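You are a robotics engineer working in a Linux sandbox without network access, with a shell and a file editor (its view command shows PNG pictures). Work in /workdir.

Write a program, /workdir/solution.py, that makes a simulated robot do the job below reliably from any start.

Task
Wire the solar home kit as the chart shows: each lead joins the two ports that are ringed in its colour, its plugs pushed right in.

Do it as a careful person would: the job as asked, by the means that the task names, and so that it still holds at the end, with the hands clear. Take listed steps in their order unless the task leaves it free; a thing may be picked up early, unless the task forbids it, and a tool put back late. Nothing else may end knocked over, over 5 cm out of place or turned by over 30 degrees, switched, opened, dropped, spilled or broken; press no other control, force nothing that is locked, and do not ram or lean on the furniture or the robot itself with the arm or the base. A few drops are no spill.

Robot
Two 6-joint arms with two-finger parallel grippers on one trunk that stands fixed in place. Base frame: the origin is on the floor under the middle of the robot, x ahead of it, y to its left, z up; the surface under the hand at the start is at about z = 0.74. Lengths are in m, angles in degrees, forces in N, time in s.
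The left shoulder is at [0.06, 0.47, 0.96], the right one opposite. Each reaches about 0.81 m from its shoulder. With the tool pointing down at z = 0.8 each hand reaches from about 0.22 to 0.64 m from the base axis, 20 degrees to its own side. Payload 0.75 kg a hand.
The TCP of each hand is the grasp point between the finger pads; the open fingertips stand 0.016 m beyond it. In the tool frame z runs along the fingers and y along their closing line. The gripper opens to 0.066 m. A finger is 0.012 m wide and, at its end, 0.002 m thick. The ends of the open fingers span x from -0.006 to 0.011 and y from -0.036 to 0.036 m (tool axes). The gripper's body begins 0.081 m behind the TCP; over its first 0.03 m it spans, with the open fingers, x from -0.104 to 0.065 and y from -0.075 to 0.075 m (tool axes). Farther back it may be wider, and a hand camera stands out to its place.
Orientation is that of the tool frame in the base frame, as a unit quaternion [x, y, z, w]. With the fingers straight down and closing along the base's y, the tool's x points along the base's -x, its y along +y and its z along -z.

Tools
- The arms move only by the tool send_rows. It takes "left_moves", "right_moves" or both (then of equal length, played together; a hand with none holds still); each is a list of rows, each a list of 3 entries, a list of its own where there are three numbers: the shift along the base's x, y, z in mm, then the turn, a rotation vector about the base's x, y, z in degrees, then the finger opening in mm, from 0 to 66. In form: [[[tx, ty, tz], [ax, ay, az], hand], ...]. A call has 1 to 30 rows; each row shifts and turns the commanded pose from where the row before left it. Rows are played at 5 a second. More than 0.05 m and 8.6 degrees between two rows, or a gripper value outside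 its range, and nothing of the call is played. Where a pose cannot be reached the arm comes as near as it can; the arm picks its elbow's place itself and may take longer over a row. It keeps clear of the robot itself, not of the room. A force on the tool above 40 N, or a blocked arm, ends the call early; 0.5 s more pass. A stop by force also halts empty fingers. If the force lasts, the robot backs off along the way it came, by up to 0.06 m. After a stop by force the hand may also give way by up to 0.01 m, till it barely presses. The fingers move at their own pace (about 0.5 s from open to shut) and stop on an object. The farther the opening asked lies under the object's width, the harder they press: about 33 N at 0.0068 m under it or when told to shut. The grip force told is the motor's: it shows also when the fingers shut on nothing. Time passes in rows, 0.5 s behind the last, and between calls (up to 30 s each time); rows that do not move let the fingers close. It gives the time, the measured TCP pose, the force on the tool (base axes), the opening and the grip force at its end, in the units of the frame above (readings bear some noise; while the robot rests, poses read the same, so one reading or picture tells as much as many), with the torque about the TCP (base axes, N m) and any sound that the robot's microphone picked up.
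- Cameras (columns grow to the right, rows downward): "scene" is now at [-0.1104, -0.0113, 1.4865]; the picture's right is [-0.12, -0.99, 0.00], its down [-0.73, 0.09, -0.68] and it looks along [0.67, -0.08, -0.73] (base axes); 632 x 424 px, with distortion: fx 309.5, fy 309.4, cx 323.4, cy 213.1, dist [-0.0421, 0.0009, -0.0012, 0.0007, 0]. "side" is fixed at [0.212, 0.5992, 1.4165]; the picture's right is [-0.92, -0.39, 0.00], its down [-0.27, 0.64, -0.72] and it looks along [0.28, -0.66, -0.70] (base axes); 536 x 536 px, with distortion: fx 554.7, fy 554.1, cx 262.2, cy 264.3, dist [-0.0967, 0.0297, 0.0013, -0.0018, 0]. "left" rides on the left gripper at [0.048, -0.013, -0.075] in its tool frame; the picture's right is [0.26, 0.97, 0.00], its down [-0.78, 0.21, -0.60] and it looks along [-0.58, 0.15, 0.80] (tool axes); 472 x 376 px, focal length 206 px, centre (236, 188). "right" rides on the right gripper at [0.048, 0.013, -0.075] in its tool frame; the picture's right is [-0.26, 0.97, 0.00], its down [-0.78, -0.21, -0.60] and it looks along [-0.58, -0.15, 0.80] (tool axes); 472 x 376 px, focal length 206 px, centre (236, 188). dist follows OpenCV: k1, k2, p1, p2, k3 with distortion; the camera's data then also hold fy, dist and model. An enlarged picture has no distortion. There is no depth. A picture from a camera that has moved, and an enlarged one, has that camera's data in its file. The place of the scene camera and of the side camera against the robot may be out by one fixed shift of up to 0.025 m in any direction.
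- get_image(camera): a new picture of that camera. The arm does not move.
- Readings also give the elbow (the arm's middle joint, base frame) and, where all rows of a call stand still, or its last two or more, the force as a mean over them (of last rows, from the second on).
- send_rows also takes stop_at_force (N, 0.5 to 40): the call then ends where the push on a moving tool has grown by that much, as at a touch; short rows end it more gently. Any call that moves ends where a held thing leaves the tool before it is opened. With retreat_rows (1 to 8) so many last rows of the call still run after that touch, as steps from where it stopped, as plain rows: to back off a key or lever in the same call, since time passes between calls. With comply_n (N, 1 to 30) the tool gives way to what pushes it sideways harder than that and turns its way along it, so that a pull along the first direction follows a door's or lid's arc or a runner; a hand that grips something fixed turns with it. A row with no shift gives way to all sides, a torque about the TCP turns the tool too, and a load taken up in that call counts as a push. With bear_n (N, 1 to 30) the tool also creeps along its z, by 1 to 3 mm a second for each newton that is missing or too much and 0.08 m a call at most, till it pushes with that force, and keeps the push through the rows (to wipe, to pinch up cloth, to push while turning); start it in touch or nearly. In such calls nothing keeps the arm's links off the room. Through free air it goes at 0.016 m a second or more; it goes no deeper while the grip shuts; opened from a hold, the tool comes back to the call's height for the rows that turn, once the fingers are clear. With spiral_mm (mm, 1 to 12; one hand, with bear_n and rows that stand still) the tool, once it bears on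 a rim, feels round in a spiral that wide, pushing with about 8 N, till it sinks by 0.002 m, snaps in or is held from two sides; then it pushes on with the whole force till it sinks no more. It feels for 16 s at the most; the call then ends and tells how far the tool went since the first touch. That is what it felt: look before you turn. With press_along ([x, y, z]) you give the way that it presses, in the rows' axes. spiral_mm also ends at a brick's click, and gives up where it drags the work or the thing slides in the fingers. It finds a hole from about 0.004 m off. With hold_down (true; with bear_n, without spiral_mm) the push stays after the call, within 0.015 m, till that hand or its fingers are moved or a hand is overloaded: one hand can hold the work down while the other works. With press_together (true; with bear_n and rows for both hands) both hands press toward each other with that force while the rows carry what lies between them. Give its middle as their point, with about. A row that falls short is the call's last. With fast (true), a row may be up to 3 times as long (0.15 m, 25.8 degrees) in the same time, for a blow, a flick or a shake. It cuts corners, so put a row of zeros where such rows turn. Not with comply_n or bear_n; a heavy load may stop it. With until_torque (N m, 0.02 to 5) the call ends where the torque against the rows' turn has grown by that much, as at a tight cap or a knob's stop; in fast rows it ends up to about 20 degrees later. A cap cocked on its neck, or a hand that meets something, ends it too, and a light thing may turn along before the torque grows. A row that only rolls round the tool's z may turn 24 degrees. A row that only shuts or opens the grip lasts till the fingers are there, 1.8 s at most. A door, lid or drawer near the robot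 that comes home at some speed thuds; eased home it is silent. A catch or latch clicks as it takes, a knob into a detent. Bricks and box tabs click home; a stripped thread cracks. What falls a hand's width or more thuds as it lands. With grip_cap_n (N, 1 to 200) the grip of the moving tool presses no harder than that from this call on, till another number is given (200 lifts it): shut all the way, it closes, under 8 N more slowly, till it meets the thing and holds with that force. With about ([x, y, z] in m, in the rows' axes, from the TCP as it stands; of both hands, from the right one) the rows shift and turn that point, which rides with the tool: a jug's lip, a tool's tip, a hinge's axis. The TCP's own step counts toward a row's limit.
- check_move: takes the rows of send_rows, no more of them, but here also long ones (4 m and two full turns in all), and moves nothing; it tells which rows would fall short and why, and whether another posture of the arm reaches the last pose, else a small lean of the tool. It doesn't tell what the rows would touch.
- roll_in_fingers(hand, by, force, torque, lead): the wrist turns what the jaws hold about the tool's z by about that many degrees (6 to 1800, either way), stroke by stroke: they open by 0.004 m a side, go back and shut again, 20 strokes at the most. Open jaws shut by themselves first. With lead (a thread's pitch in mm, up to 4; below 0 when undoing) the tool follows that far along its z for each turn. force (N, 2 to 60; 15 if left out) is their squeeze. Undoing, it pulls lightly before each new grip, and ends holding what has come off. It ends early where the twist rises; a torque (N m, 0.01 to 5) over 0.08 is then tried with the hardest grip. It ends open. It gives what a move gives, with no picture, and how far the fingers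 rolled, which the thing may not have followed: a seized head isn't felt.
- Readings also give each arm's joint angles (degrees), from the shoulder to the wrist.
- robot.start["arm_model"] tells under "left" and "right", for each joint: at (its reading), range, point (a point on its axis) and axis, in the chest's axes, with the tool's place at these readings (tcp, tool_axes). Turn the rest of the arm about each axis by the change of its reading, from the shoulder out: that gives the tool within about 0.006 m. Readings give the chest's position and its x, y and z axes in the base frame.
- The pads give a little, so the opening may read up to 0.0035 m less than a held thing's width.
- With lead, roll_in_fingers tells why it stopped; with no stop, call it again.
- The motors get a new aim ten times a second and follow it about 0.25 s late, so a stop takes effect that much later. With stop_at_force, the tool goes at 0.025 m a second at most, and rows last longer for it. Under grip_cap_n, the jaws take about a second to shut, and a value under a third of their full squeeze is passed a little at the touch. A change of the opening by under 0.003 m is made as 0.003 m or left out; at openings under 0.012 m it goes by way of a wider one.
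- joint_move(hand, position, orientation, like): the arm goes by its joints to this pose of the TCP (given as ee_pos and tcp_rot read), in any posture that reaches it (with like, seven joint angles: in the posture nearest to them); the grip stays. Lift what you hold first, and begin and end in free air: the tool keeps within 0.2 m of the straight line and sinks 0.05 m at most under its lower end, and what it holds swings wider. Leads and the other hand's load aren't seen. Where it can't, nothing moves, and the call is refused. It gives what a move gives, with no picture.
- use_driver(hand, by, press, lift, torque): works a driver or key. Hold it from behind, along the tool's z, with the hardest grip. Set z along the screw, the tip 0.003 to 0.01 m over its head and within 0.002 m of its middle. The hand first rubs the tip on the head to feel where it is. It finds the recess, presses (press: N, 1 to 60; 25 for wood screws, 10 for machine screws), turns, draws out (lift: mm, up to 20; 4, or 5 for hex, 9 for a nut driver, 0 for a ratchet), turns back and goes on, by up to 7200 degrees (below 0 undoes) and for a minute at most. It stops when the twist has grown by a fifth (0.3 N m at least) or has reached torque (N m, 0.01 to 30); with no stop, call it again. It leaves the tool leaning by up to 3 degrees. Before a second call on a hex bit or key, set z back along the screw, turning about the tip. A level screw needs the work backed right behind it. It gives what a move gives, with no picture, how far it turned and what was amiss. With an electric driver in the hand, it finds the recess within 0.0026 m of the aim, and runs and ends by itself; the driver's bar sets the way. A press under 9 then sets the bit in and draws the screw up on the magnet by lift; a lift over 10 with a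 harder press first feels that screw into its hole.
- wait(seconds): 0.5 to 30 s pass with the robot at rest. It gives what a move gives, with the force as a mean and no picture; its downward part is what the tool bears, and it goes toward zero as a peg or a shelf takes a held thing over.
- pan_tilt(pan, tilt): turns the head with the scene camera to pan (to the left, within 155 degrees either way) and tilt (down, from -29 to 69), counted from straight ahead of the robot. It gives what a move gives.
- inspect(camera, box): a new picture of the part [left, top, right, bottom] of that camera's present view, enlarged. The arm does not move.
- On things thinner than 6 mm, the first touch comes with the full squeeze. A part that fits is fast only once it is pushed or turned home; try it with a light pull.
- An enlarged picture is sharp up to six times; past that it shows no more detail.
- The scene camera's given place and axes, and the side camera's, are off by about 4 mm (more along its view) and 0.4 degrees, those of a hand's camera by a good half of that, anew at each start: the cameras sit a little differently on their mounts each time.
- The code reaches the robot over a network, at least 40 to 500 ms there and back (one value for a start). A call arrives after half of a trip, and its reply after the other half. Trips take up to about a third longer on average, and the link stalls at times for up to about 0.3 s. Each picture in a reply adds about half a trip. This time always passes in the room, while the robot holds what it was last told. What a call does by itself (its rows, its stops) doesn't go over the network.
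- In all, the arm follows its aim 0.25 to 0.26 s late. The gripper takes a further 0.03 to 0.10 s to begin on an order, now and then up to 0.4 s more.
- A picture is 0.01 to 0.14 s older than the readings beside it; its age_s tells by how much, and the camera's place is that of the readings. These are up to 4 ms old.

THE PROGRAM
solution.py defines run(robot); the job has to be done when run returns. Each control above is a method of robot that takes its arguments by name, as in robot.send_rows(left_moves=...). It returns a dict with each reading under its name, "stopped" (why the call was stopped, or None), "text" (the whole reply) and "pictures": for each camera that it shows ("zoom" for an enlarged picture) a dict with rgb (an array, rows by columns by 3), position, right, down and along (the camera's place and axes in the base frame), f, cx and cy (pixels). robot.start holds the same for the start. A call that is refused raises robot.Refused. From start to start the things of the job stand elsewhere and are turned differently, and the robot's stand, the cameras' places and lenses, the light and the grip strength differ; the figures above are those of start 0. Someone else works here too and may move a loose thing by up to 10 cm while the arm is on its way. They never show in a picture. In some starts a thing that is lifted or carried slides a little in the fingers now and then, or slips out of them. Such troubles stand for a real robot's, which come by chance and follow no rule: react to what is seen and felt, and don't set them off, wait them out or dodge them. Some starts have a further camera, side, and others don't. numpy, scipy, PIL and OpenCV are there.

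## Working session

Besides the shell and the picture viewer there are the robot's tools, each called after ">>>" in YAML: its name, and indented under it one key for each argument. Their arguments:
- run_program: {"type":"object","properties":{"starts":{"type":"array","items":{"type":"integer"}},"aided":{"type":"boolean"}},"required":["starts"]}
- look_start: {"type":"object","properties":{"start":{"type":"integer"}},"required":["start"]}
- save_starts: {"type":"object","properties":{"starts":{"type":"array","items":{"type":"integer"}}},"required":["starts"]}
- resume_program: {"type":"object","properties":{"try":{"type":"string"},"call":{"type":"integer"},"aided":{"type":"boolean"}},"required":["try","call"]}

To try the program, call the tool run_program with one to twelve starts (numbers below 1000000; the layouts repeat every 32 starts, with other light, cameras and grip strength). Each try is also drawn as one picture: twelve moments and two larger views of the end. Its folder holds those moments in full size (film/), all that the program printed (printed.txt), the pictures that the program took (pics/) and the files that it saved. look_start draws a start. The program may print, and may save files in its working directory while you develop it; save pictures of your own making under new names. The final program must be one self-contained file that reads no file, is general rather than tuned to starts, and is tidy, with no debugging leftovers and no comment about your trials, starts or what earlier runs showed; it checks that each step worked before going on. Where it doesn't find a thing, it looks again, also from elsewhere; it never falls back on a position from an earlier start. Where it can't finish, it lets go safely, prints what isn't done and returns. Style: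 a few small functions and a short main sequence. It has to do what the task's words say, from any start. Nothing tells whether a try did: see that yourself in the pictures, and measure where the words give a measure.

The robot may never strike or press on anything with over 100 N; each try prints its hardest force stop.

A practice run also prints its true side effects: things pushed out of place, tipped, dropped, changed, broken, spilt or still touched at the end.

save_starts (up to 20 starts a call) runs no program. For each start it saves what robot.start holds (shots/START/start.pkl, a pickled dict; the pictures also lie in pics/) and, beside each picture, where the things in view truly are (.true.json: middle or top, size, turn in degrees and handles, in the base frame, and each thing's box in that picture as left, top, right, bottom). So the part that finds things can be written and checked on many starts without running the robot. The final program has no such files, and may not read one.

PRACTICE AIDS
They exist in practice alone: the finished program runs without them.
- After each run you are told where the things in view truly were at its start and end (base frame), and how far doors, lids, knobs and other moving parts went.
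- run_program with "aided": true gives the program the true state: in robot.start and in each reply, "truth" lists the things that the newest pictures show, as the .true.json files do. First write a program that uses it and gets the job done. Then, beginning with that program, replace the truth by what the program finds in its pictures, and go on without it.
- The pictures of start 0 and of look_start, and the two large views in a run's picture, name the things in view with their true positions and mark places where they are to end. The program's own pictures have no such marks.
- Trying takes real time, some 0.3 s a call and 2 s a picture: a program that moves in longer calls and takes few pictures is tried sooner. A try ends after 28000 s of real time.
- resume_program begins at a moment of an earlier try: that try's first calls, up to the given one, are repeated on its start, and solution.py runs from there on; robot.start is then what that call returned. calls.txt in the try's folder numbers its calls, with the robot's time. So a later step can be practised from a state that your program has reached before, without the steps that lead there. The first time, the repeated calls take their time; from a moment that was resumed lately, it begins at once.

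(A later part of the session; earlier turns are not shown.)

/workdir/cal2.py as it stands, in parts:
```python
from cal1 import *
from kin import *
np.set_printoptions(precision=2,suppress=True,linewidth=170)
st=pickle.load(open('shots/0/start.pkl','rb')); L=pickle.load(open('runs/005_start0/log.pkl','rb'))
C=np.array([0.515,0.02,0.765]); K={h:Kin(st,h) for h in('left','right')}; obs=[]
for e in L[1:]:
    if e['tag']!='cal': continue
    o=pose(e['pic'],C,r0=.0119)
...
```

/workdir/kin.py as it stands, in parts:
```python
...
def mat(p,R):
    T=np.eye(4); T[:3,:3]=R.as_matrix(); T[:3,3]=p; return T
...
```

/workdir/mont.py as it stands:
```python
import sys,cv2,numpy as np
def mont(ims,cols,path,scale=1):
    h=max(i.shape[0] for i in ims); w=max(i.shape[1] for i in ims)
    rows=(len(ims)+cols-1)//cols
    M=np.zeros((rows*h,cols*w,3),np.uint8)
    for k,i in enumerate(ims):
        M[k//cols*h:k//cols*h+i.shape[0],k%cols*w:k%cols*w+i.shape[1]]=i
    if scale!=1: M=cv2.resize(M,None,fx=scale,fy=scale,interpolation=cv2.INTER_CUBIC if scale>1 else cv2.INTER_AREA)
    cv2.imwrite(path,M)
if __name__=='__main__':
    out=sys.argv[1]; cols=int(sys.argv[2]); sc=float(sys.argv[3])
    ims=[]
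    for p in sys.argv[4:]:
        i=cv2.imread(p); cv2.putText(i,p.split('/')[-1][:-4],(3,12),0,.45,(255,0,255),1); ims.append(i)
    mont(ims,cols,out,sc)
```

View /workdir/v/a.png

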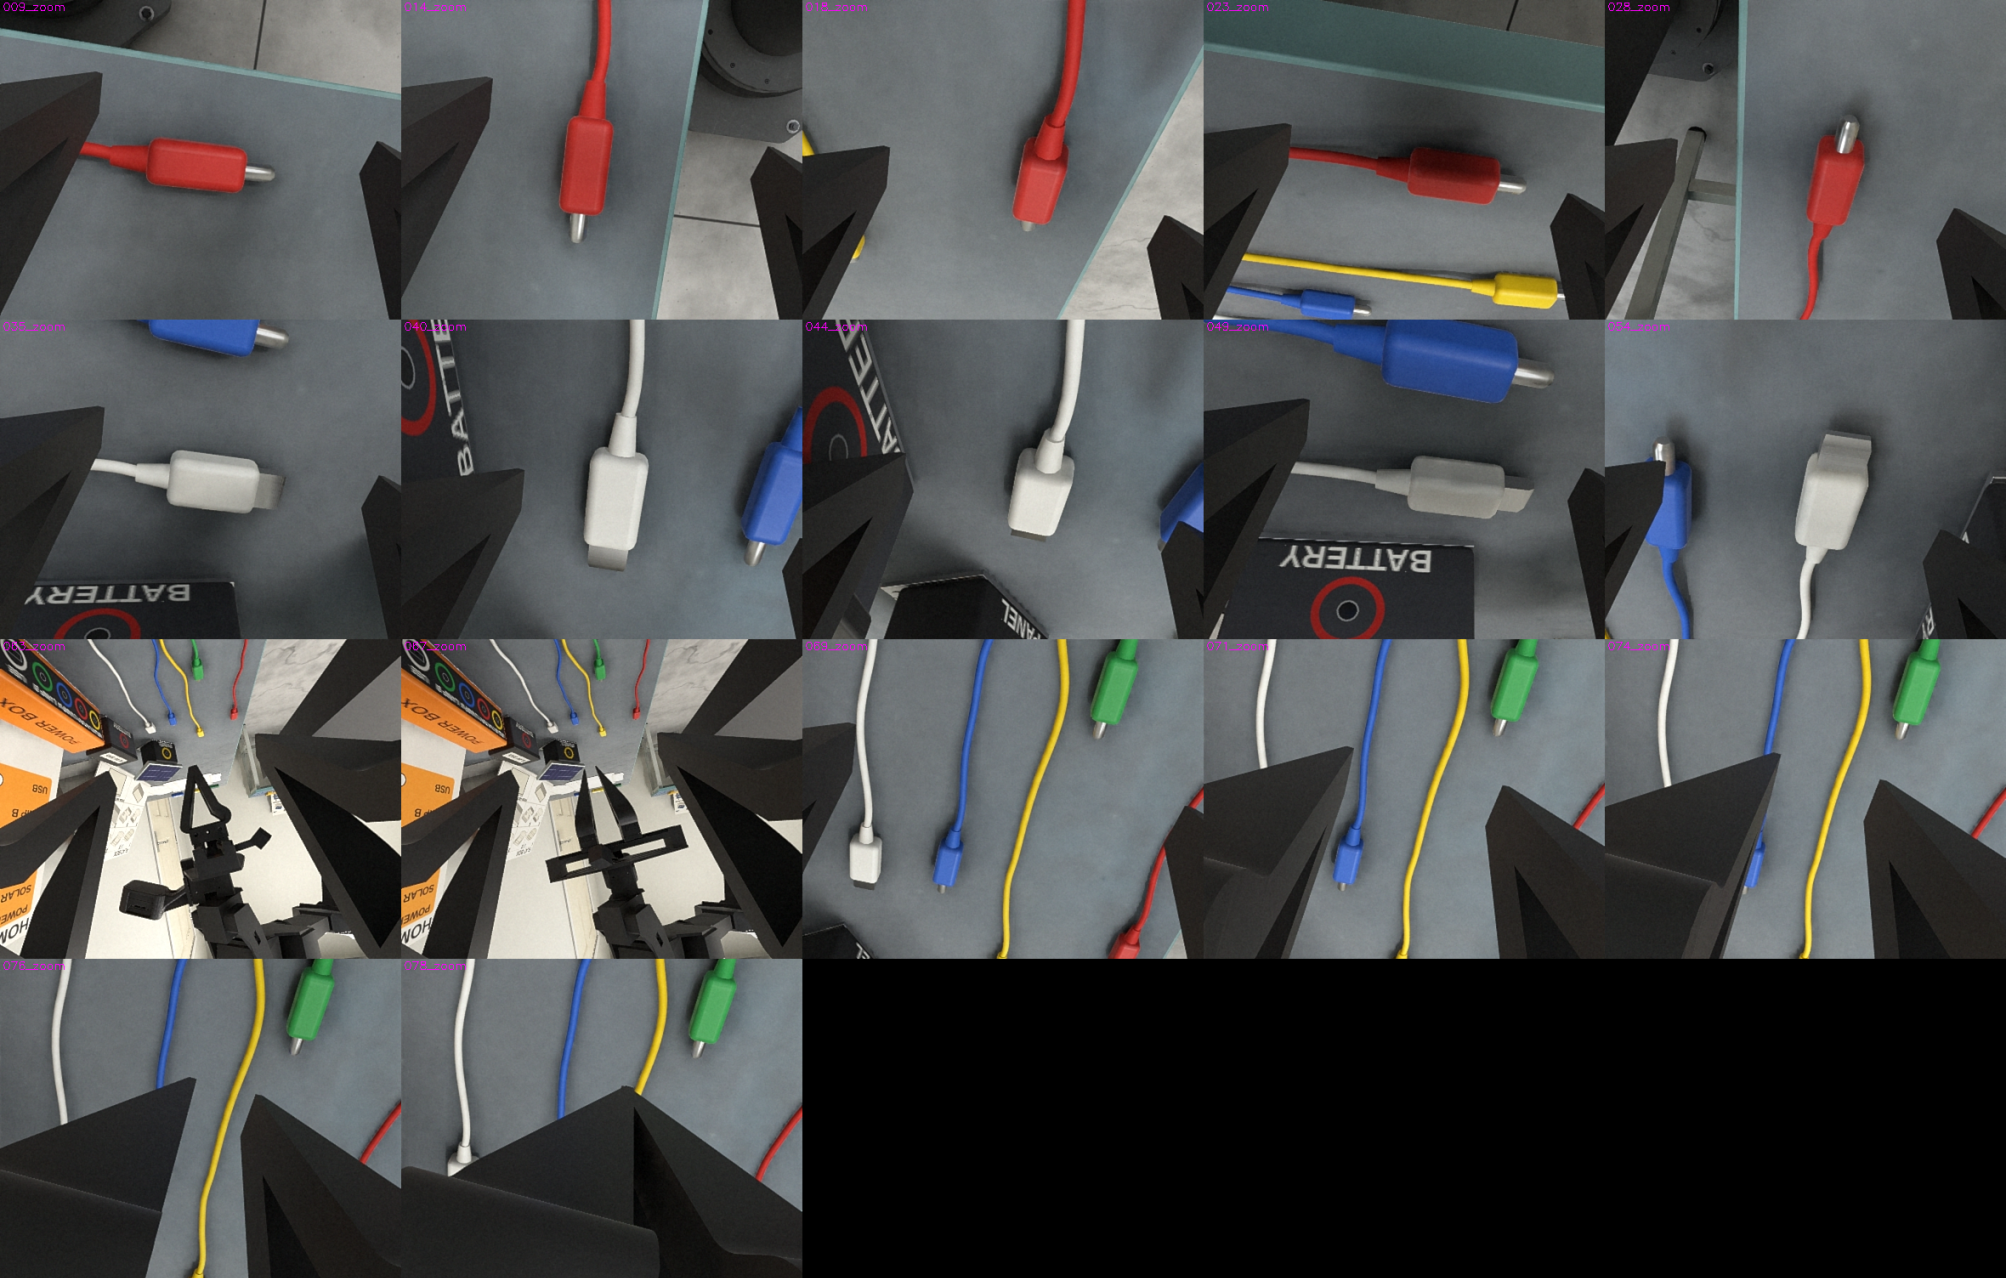

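```bash
cd /workdir
cat > vis.py <<'EOF'
import cv2, numpy as np
from scipy.ndimage import map_coordinates
from scipy.spatial.transform import Rotation
MM=1e-3
def frame(pos=(0,0,0),yaw=0,pitch=0,roll=0):
    T=np.eye(4); T[:3,:3]=Rotation.from_euler('ZYX',[yaw,pitch,roll],degrees=True).as_matrix(); T[:3,3]=pos; return T
def screw(x):
    T=np.eye(4); T[:3,:3]=Rotation.from_rotvec(x[3:]).as_matrix(); T[:3,3]=x[:3]; return T
def unscrew(T): return np.r_[T[:3,3],Rotation.from_matrix(T[:3,:3]).as_rotvec()]
def apply(T,P): return P@T[:3,:3].T+T[:3,3]
def unit(v): return v/np.linalg.norm(v,axis=-1,keepdims=True)
inv=np.linalg.inv
class View:
    def __init__(s,pic,pose=None):
        s.rgb=pic['rgb']; s.f=pic['f']; s.c=np.array([pic['cx'],pic['cy']])-.5; s.maps={}
        if pose is None:
            pose=np.eye(4); pose[:3,:3]=Rotation.from_matrix(np.c_[pic['right'],pic['down'],pic['along']]).as_matrix(); pose[:3,3]=pic['position']
        s.pose=pose
    def project(s,P):
        c=apply(inv(s.pose),P); return c[...,:2]/c[...,2:]*s.f+s.c
    def onplane(s,uv,z):
        d=np.concatenate([(uv-s.c)/s.f,np.ones_like(uv[...,:1])],-1)@s.pose[:3,:3].T
        return s.pose[:3,3]+d*((z-s.pose[2,3])/d[...,2:])
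    def map(s,colour):
        if colour not in s.maps:
            r,g,b=cv2.GaussianBlur(s.rgb.astype(np.float32),(0,0),.8).transpose(2,0,1); top=np.maximum(np.maximum(r,g),b)+40
            if colour=='white': m=np.log(np.minimum(np.minimum(r,g),b)+20)*.8
            else: m=np.clip({'red':r-g-np.maximum(0,2*(g-b)),'blue':b-np.maximum(r,g)*.5-r*.5,'green':g-np.maximum(r,b),'yellow':np.minimum(r,g)-b-np.maximum(0,2*(.8*r-g))}[colour]/top/{'red':.55,'blue':.45,'green':.4,'yellow':.55}[colour],0,1)
            s.maps[colour]=m
        return s.maps[colour]
    def sample(s,colour,P):
        uv=s.project(P); return map_coordinates(s.map(colour),[uv[...,1],uv[...,0]],order=1,cval=np.nan)
def box_outline(eye,half,r,step=1*MM):
    pts,nrm=[],[]; a=np.array(half)-r
    for i in range(3):
        j,k=(i+1)%3,(i+2)%3
        for sj in(-1,1):
            for sk in(-1,1):
                if (eye[j]*sj>a[j])==(eye[k]*sk>a[k]): continue
                p=np.zeros((int(2*a[i]/step),3)); p[:,i]=np.linspace(-a[i],a[i],len(p)); p[:,j]=sj*a[j]; p[:,k]=sk*a[k]
                n=unit(np.cross(np.eye(3)[i],p-eye)); n*=np.sign(n[:,j]*sj+n[:,k]*sk)[:,None]
                pts.append(p+r*n); nrm.append(n)
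    return np.concatenate(pts),np.concatenate(nrm)
def fit(view,colour,outline,T0,sigma,reaches=(3,2,1,.7,.5),prior=None):
    prior=T0 if prior is None else prior; T=T0
    W=np.diag(1/np.r_[np.array(sigma[:3])*MM,np.radians(sigma[3:])]**2)
    for reach in reaches:
        P,N=outline(apply(inv(T),view.pose[:3,3])); px=np.linalg.norm(T[:3,3]-view.pose[:3,3])/view.f
        t=np.arange(-reach*MM-px,reach*MM+1.01*px,px/2); eps=max(1.2*px,.2*MM)
        line=P[:,None]+N[:,None]*t[:,None]
        drop=np.nan_to_num(view.sample(colour,apply(T,line-N[:,None]*eps))-view.sample(colour,apply(T,line+N[:,None]*eps)))
        peak=(drop[:,1:-1]>=drop[:,:-2])&(drop[:,1:-1]>drop[:,2:])
        k=np.argmax(peak*np.minimum(drop[:,1:-1],.35)*(1-.5*(t[1:-1]/t[-1])**2),1)+1; i=np.arange(len(P))
        lo,mid,hi=drop[i,k-1],drop[i,k],drop[i,k+1]; ok=peak[i,k-1]&(mid>.1)
        off=t[k]+px/4*(hi-lo)/np.maximum(2*mid-lo-hi,1e-6)*ok
        A=np.c_[N,np.cross(P,N)]; x=np.zeros(6); e=unscrew(inv(T)@prior)
        for c in np.array([1,.7,.5,.35,.25])*reach*MM+px/4:
            w=ok/(1+((off-A@x)/c)**2)**2/(.3*MM+px/2)**2
            H=(A.T*w)@A+W; x=np.linalg.solve(H,(A.T*w)@off+W@e)
        Tl=T; T=T@screw(x)
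    good=ok&(abs(off-A@x)<.2*MM+px/2)
    return T,dict(good=good,res=(off-A@x),P=apply(Tl,P+N*off[:,None]),ok=ok,cov=inv(H),N=N,P0=P)
def draw(view,info,T=None,im=None):
    im=view.rgb[...,::-1].copy() if im is None else im
    for p,g,o in zip(view.project(info['P']),info['good'],info['ok']):
        if o: cv2.circle(im,(int(p[0]*16),int(p[1]*16)),16,(0,255,0) if g else (255,0,255),-1,cv2.LINE_AA,4)
    return im
EOF
cat > dims.py <<'EOF'
from vis import *
import pickle
from mont import mont
np.set_printoptions(precision=2,suppress=True,linewidth=170)
L=[e for e in pickle.load(open('runs/009_start0/log.pkl','rb')) if e['tag']=='plug']
px=[(195,165),(186,166),(238,180),(252,175),(233,182),(213,162),(214,177),(238,172),(254,167),(227,180)]
ims=[]
for col,idx,Wd in(('red',range(5),13),('white',range(5,10),16)):
    dims=np.array([25,Wd,12,2.]); Ts={}
    for i in idx:
        v=View(L[i]['pic']); Ts[i]=frame(v.onplane(np.array(px[i])/.85,.746),90)
    def allfit(d,reaches,keep=False):
        res=[]
        for i in idx:
            v=L[i].setdefault('v',View(L[i]['pic']))
            T,inf=fit(v,col,lambda eye:box_outline(eye,d[:3]/2*MM,d[3]*MM,.5*MM),Ts[i],[20,20,20,8,8,8],reaches)
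            if keep: Ts[i]=T; L[i]['inf']=inf
            res.append(np.mean(np.where(inf['ok'],np.minimum(abs(inf['res'])/MM,.3),.3)))
        return np.mean(res)
    allfit(dims,(4,4,3,3,2,2,1,1),True)
    from scipy.optimize import minimize
    for it in range(2):
        s=minimize(lambda x:allfit(np.array([x[0],Wd,x[1],x[2]]),(1,1,.7,.5)),dims[[0,2,3]],method='Powell',options=dict(xtol=.05,ftol=.01),bounds=[(22,30),(10,14),(.5,3.5)]); dims[[0,2,3]]=s.x
        print(col,dims,allfit(dims,(1,1,.7,.5),True))
    for i in idx:
        print(Ts[i][:3,3]*1000,Rotation.from_matrix(Ts[i][:3,:3]).as_euler('ZYX',degrees=True),L[i]['inf']['good'].mean()); ims.append(draw(L[i]['v'],L[i]['inf'])[70:330,130:390])
        L[i]['T']=Ts[i]
mont(ims,5,'v/a.png',1.3)
ims=[]
for i in(1,0,6,5):
    x,y=np.meshgrid(np.arange(-30,30,.1),np.arange(-10,10,.1)); uv=L[i]['v'].project(apply(L[i]['T'],np.stack([x,y,0*x],-1)*MM)).astype(np.float32)
    im=cv2.remap(L[i]['v'].rgb[...,::-1],uv[...,0],uv[...,1],1)
    for k in range(0,600,50): im[:8,k]=255; im[-8:,k]=255
    for k in range(0,200,50): im[k,:8]=255
    ims.append(im)
mont(ims,2,'v/b.png')
EOF
python3 dims.py
```

```text
red [26.64 13.   12.43  2.56] 0.09097489017394882
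red [26.57 13.   12.44  2.53] 0.0898183428076791
[288.59 235.91 750.58] [95.53  6.27 -3.82] 0.9166666666666666
[290.89 239.73 747.99] [96.98 11.76  4.31] 0.9027777777777778
[274.32 243.94 744.8 ] [96.33 -0.24  2.56] 0.8888888888888888
[286.88 252.13 748.15] [100.94  -2.66  26.29] 0.875
[296.67 233.57 749.08] [96.19  3.11  1.31] 0.8611111111111112
white [27.98 16.   11.61  3.06] 0.08981802308295288
white [27.95 16.   11.97  3.06] 0.08687396260264693
[446.51 203.8  754.82] [ 94.43   4.14 -16.06] 0.7534246575342466
[444.75 206.64 747.  ] [95.75  6.16  4.72] 0.8972602739726028
[438.46 206.48 744.72] [95.19  3.19  2.68] 0.910958904109589
[442.41 213.75 751.58] [99.88 -1.1  18.06] 0.6575342465753424
[457.77 199.93 751.02] [95.34  3.6   2.47] 0.8013698630136986
```

View /workdir/v/a.png

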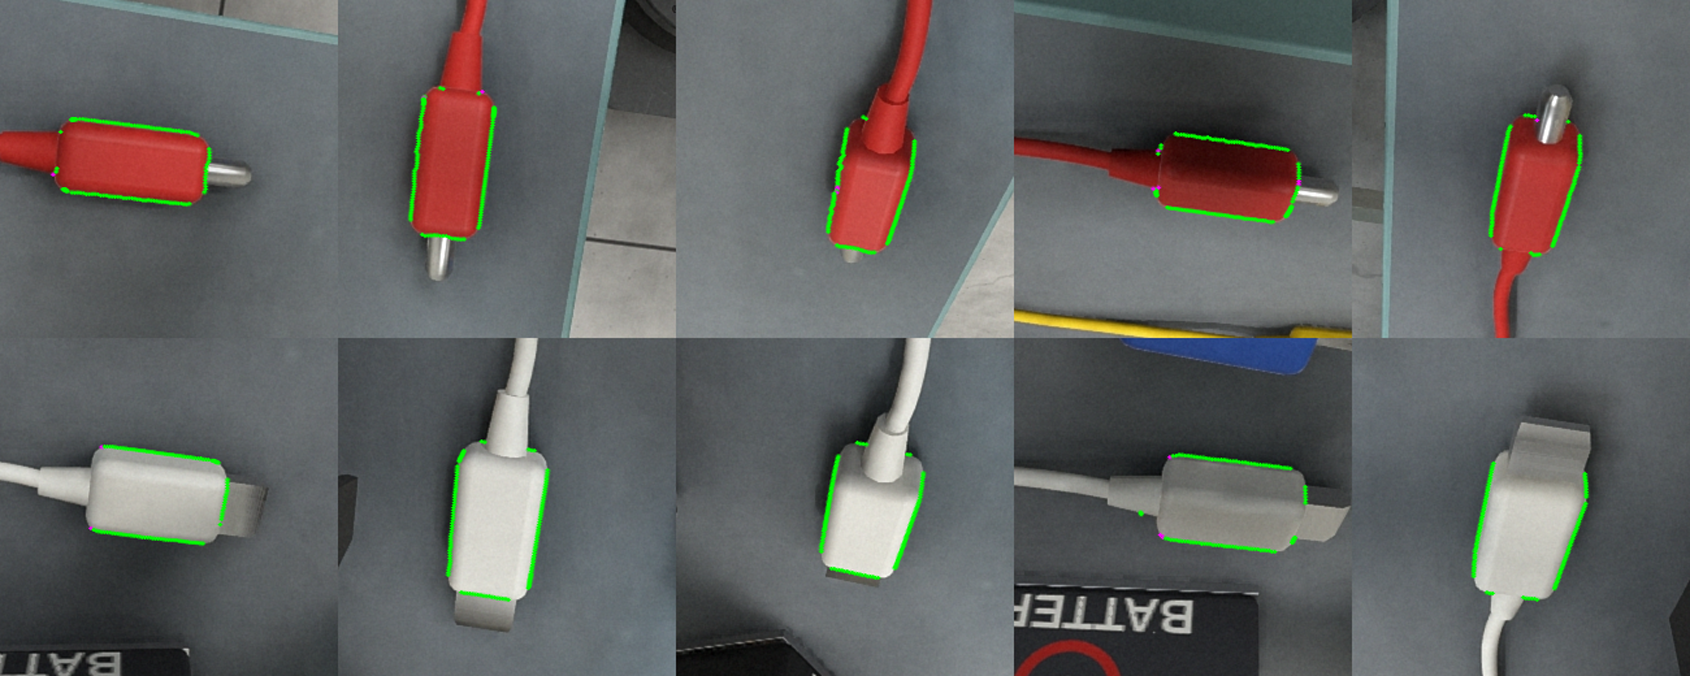

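View /workdir/v/b.png

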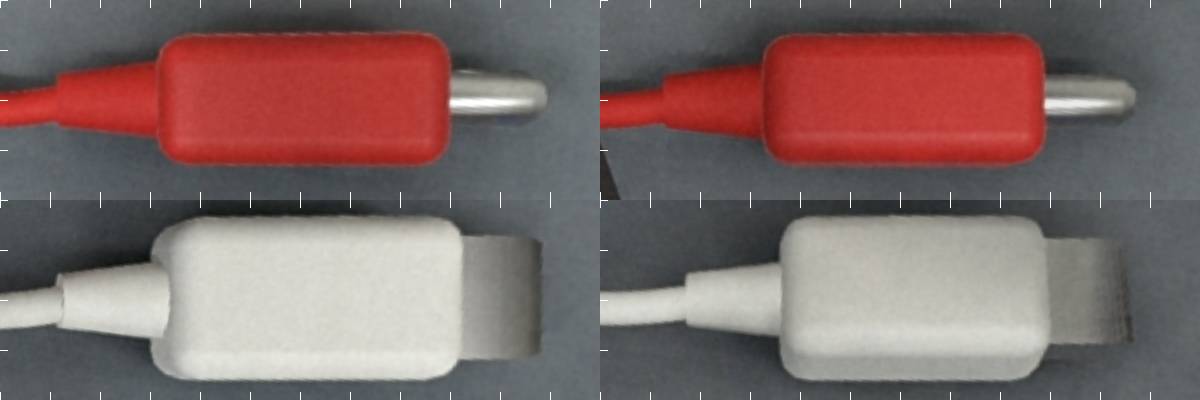

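```bash
cd /workdir; python3 - <<'EOF'
import re
s=open('dims.py').read()
s=s.replace("ims=[]\nfor col","""from kin import *
K=Kin(pickle.load(open('shots/0/start.pkl','rb')),'left')
for e in L:
    q=np.array(e['r']['left_joint angles'])[J6]; v=View(e['pic']); v.pose=K.fk(q+[1.56,-0.3,1.67,-4.78,-2.0,-0.54])@inv(K.fk(q))@v.pose; e['v']=v
ims=[]
for col""",1).replace("v=View(L[i]['pic']); Ts","v=L[i]['v']; Ts").replace("[20,20,20,8,8,8],reaches)","[20,20,20,.3,.3,3],reaches,prior=frame(Ts[i][:3,3],90.3))").replace("[25,Wd,12,2.]","[28,Wd,12,2.5]")
open('dims.py','w').write(s)
EOF
python3 dims.py
```

```text
red [27.64 13.   11.3   2.75] 0.08848038023182196
red [27.84 13.   11.33  3.  ] 0.08701552292724139
[286.39 247.79 741.91] [90.43 -0.   -0.01] 0.8787878787878788
[277.88 250.28 740.86] [90.72  0.   -0.01] 0.9015151515151515
[281.43 247.27 743.81] [90.46  0.01 -0.01] 0.9015151515151515
[282.68 246.52 744.74] [90.36 -0.01 -0.  ] 0.8560606060606061
[285.7  242.9  743.36] [90.73 -0.01  0.01] 0.8636363636363636
white [27.68 16.   11.53  2.81] 0.08741013598853102
white [27.7  16.   11.55  2.84] 0.08705198247336664
[450.17 211.03 742.23] [90.24 -0.01 -0.01] 0.8733333333333333
[442.83 210.86 742.03] [90.39  0.    0.03] 0.9
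[445.18 208.19 744.41] [90.08  0.   -0.  ] 0.9066666666666666
[447.08 209.12 743.93] [90.3  -0.02 -0.02] 0.7533333333333333
[449.34 210.64 742.51] [90.39  0.01 -0.  ] 0.64
```

View /workdir/v/b.png

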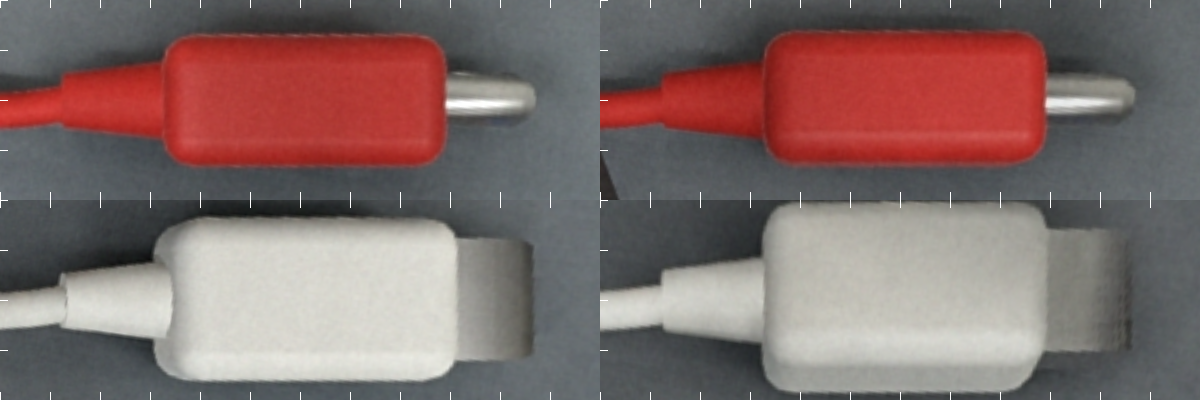

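```bash
cd /workdir
python3 - <<'EOF'
from vis import *
import pickle
from mont import mont
from kin import mat
L=pickle.load(open('runs/009_start0/log.pkl','rb')); L5=pickle.load(open('runs/005_start0/log.pkl','rb'))
ims=[]
for e,g,sg in [([e for e in L if e['tag']=='plug'][k],66,s) for k,s in((0,-1),(2,1))]+[([e for e in L if e['tag']=='tips'][k],g,s) for k,g,s in((1,30,-1),(1,30,1))]+[([e for e in L if e['tag']=='finger'][0],66,s) for s in (-1,1)]:
    h=e['hand']; v=View(e['pic']); M=mat(e['r'][h+'_ee_pos'],Rotation.from_quat(e['r'][h+'_tcp_rot'])); v.pose=inv(M)@v.pose
    x,z=np.meshgrid(np.arange(-20,25,.15),np.arange(-30,25,.15)); uv=v.project(np.stack([x,0*x+sg*g/2,z],-1)*MM).astype(np.float32)
    im=cv2.remap(((v.rgb[...,::-1]/255)**.5*255).astype(np.uint8),uv[...,0],uv[...,1],1)
    for a in range(-20,25,10): im[::3,int((a+20)/.15)]=(0,0,255) if a==0 else (0,255,255)
    for a in range(-30,25,10): im[int((a+30)/.15),::3]=(0,0,255) if a==0 else (0,255,255)
    ims.append(im)
mont(ims,6,'v/a.png')
EOF
```

```text
(no output)
```

View /workdir/v/a.png

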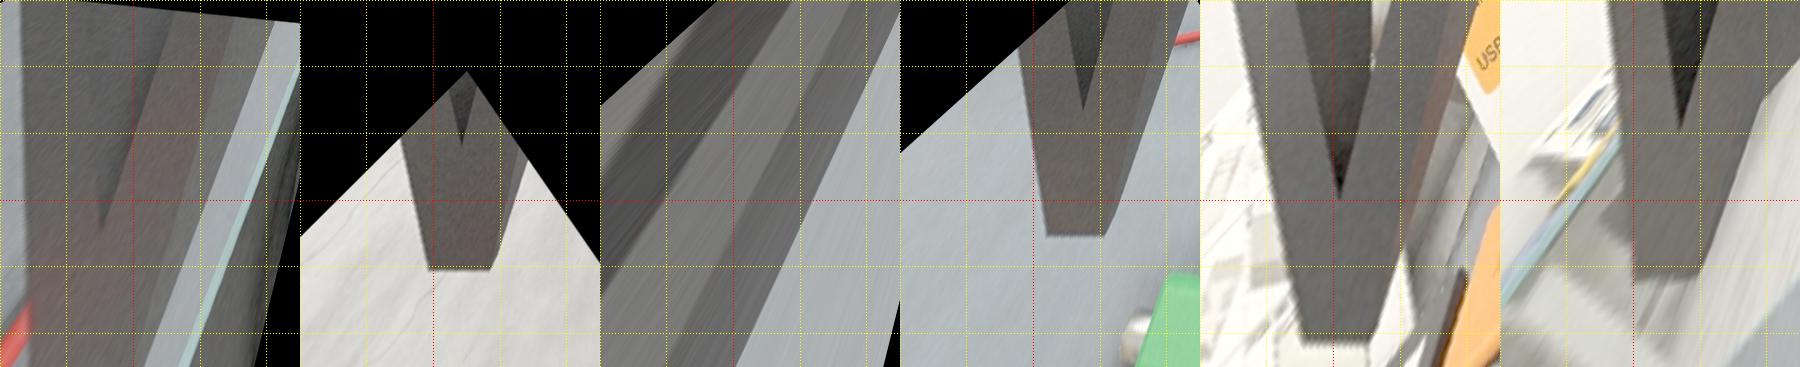

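```bash
cd /workdir; python3 - <<'EOF'
from vis import *
import pickle
from mont import mont
from kin import mat
np.set_printoptions(precision=2,suppress=True,linewidth=170)
L=pickle.load(open('runs/009_start0/log.pkl','rb'))
ims=[]
for e in [e for e in L if e['tag']=='tips']+[[e for e in L if e['tag']=='plug'][k] for k in(0,1)]+[[e for e in L if e['tag']=='finger'][0]]:
    h=e['hand']; v=View(e['pic']); M=mat(e['r'][h+'_ee_pos'],Rotation.from_quat(e['r'][h+'_tcp_rot'])); v.pose=inv(M)@v.pose
    g=cv2.GaussianBlur(v.rgb.max(2),(0,0),.8); m=(g<75).astype(np.uint8)
    n,lab,st,_=cv2.connectedComponentsWithStats(m); im=v.rgb[...,::-1].copy(); out=[]
    for k in range(1,n):
        if st[k,4]<1500: continue
        c=max(cv2.findContours((lab==k).astype(np.uint8),0,1)[0],key=len); ap=cv2.approxPolyDP(c,1.2,True)[:,0]
        for p in ap:
            if 3<p[0]<468 and 3<p[1]<372:
                d=np.r_[(p-v.c)/v.f,1]@v.pose[:3,:3].T; cv2.circle(im,tuple(p),2,(0,0,255),-1)
                if -.75<d[0]/d[2]<-.3: out.append((d[:2]/d[2]*100).round(1).tolist())
    print(h,e['r'][h+'_opening'],v.pose[:3,3]*1000,out); ims.append(im)
mont(ims,4,'v/a.png')
EOF
```

```text
left 0.066 [ 48.15 -12.4  -74.44] [[-46.3, -18.1], [-46.5, -20.1], [-57.1, -17.8], [-51.6, -17.9], [-50.9, -17.7], [-46.7, 54.0], [-55.5, 53.7], [-57.8, 54.1], [-59.0, 55.4], [-62.2, 57.1], [-46.5, 54.8]]
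left 0.0299 [ 47.83 -12.5  -74.66] [[-46.3, 1.5], [-46.2, 0.5], [-53.7, -12.3], [-54.7, -14.5], [-55.8, -15.5], [-56.1, -16.9], [-57.3, 1.7], [-46.8, 34.6], [-57.1, 34.5], [-46.6, 36.1]]
left 0.0201 [ 47.95 -12.6  -74.43] [[-46.5, 6.8], [-46.6, 5.4], [-47.4, 4.7], [-47.7, 3.5], [-56.9, -9.9], [-58.9, -13.3], [-60.3, -14.8], [-60.6, -15.9], [-65.8, 6.5], [-63.5, 6.2], [-60.3, 6.9], [-52.9, 7.0], [-51.8, 6.6], [-49.8, 7.0], [-46.9, 28.9], [-57.3, 28.9], [-55.7, 55.9], [-55.9, 55.3], [-54.9, 53.6], [-46.9, 30.8]]
left 0.0121 [ 48.13 -12.39 -74.6 ] [[-46.5, 11.1], [-46.8, 9.3], [-49.0, 6.2], [-50.6, 4.7], [-50.9, 3.7], [-59.8, -7.8], [-63.0, -12.6], [-64.4, -13.7], [-64.8, -15.2], [-66.7, -17.2], [-46.8, 11.3], [-46.8, 24.4], [-57.1, 24.4], [-57.6, 55.2], [-57.4, 53.8], [-56.5, 52.6], [-46.8, 26.2]]
left 0.0 [ 48.24 -12.7  -74.64] [[-48.4, 22.4], [-48.1, 21.0], [-47.6, 19.9], [-46.7, 19.4], [-46.9, 17.0], [-47.9, 16.6], [-56.7, 7.1], [-57.4, 6.7], [-58.5, 5.1], [-72.3, -9.1], [-72.0, -10.1], [-70.8, -11.0], [-70.1, -11.1], [-69.5, -12.1], [-72.4, -11.6], [-72.4, -10.4], [-73.0, -9.9]]
left 0.066 [ 47.37 -13.16 -74.39] [[-38.0, -8.9], [-37.8, -8.7], [-37.7, -9.2], [-37.3, -8.4], [-36.5, -8.6], [-35.8, -8.1], [-35.5, -7.1], [-32.3, -5.4], [-30.8, -4.9], [-30.7, -5.1], [-46.2, -18.3], [-46.1, -19.7], [-73.7, -23.1], [-72.4, -22.3], [-71.7, -17.8], [-72.9, -13.3], [-70.6, -14.7], [-70.9, -21.0], [-70.4, -22.2], [-66.6, -21.3], [-63.9, -20.0], [-57.0, -17.9], [-46.5, 53.8], [-56.7, 53.7], [-58.5, 54.5], [-46.7, 56.1], [-72.6, -12.4], [-74.0, -9.9], [-74.0, -7.5], [-74.6, 20.6], [-74.6, 22.2], [-73.7, 22.9], [-74.7, 24.0], [-74.6, 24.5], [-74.4, 23.9], [-73.8, 24.0], [-73.2, 24.8], [-73.5, 26.2], [-72.5, 26.2], [-72.7, 27.0], [-71.7, 27.0], [-71.5, 27.7], [-69.5, 28.1], [-66.6, 29.7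], [-67.1, 28.8], [-67.2, 24.1], [-71.2, 24.0], [-72.8, 22.9], [-73.4, 21.6], [-73.9, 13.9], [-74.9, -2.9], [-72.2, -4.2]]
left 0.066 [ 47.92 -12.55 -74.27] [[-47.0, 32.1], [-46.9, 35.6], [-45.6, 40.2], [-46.1, 41.1], [-45.6, 44.0], [-45.8, 43.4], [-45.2, 42.8], [-44.6, 45.0], [-44.1, 44.0], [-43.2, 45.3], [-42.7, 44.4], [-41.7, 45.3], [-42.9, 47.7], [-43.5, 47.1], [-42.5, 45.4], [-43.3, 46.0], [-44.9, 45.8], [-43.5, 46.3], [-44.1, 46.9], [-44.3, 47.9], [-44.0, 48.3], [-44.7, 49.3], [-43.9, 49.4], [-44.3, 48.9], [-43.5, 48.2], [-42.6, 48.8], [-43.0, 50.2], [-41.9, 50.3], [-42.4, 51.3], [-43.3, 51.8], [-43.2, 52.2], [-42.2, 52.2], [-41.7, 51.2], [-40.8, 51.7], [-41.1, 52.3], [-40.8, 52.4], [-40.9, 51.3], [-40.1, 50.4], [-39.0, 50.8], [-40.3, 51.7], [-40.5, 52.7], [-39.0, 51.7], [-38.6, 50.8], [-37.7, 51.1], [-37.6, 51.7], [-38.3, 52.6], [-37.0, 51.9], [-37.3, 51.1], [-36.9, 50.7], [-36.4, 50.9], [-36.5, 52.1], [-35.7, 51.5], [-34.9, 51.7], [-34.8, 52.3], [-34.4, 51.9], [-33.8, 52.5], [-33.4, 52.1], [-32.5, 52.3], [-32.3, 52.9], [-32.0, 52.3], [-31.6, 52.2], [-46.3, -18.0], [-46.8, -20.8], [-57.0, -17.7], [-47.1, -17.8], [-46.4, 54.0], [-56.8, 54.1], [-70.8, 63.8], [-72.4, 64.3], [-73.7, 65.8], [-46.4, 55.8]]
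right 0.066 [ 46.57  12.66 -75.  ] [[-30.9, -44.7], [-30.7, -52.0], [-31.2, -53.1], [-32.6, -53.0], [-31.9, -42.6], [-32.3, -39.4], [-40.1, -31.6], [-35.6, -30.3], [-34.9, -28.0], [-43.9, -29.2], [-42.4, -26.5], [-44.8, -22.6], [-47.9, -14.5], [-44.1, -13.1], [-37.7, -12.9], [-39.6, -13.9], [-38.7, -15.6], [-42.0, -14.5], [-43.6, -15.0], [-44.8, -17.5], [-41.6, -19.4], [-39.0, -19.0], [-38.1, -17.9], [-36.5, -19.0], [-34.5, -18.8], [-33.7, -21.8], [-32.7, -22.2], [-31.3, -29.0], [-30.1, -30.6], [-31.8, -31.7], [-33.7, -32.5], [-34.7, -33.7], [-33.8, -35.4], [-45.4, 34.3], [-42.9, 24.8], [-43.4, 23.7], [-54.0, 23.8], [-58.1, 25.5], [-63.0, 26.1], [-67.3, 28.9], [-71.7, 30.0], [-62.4, 84.1], [-50.4, 48.2], [-49.6, 48.2], [-37.3, -50.6], [-39.8, -55.5], [-41.3, -66.2], [-43.2, -59.2], [-44.3, -58.9], [-45.4, -60.4], [-49.3, -76.0], [-49.1, -76.8], [-45.8, -76.8], [-48.2, -78.3], [-47.9, -77.1], [-49.0, -77.3], [-51.6, -82.5], [-73.5, -129.2], [-74.8, -133.3], [-52.5, -47.7], [-43.3, -47.7], [-44.7, -55.3], [-43.5, -56.1], [-51.0, -8.1], [-74.5, 0.9], [-66.7, -0.9], [-64.6, -0.5], [-63.1, -2.0], [-52.0, -4.5]]
```

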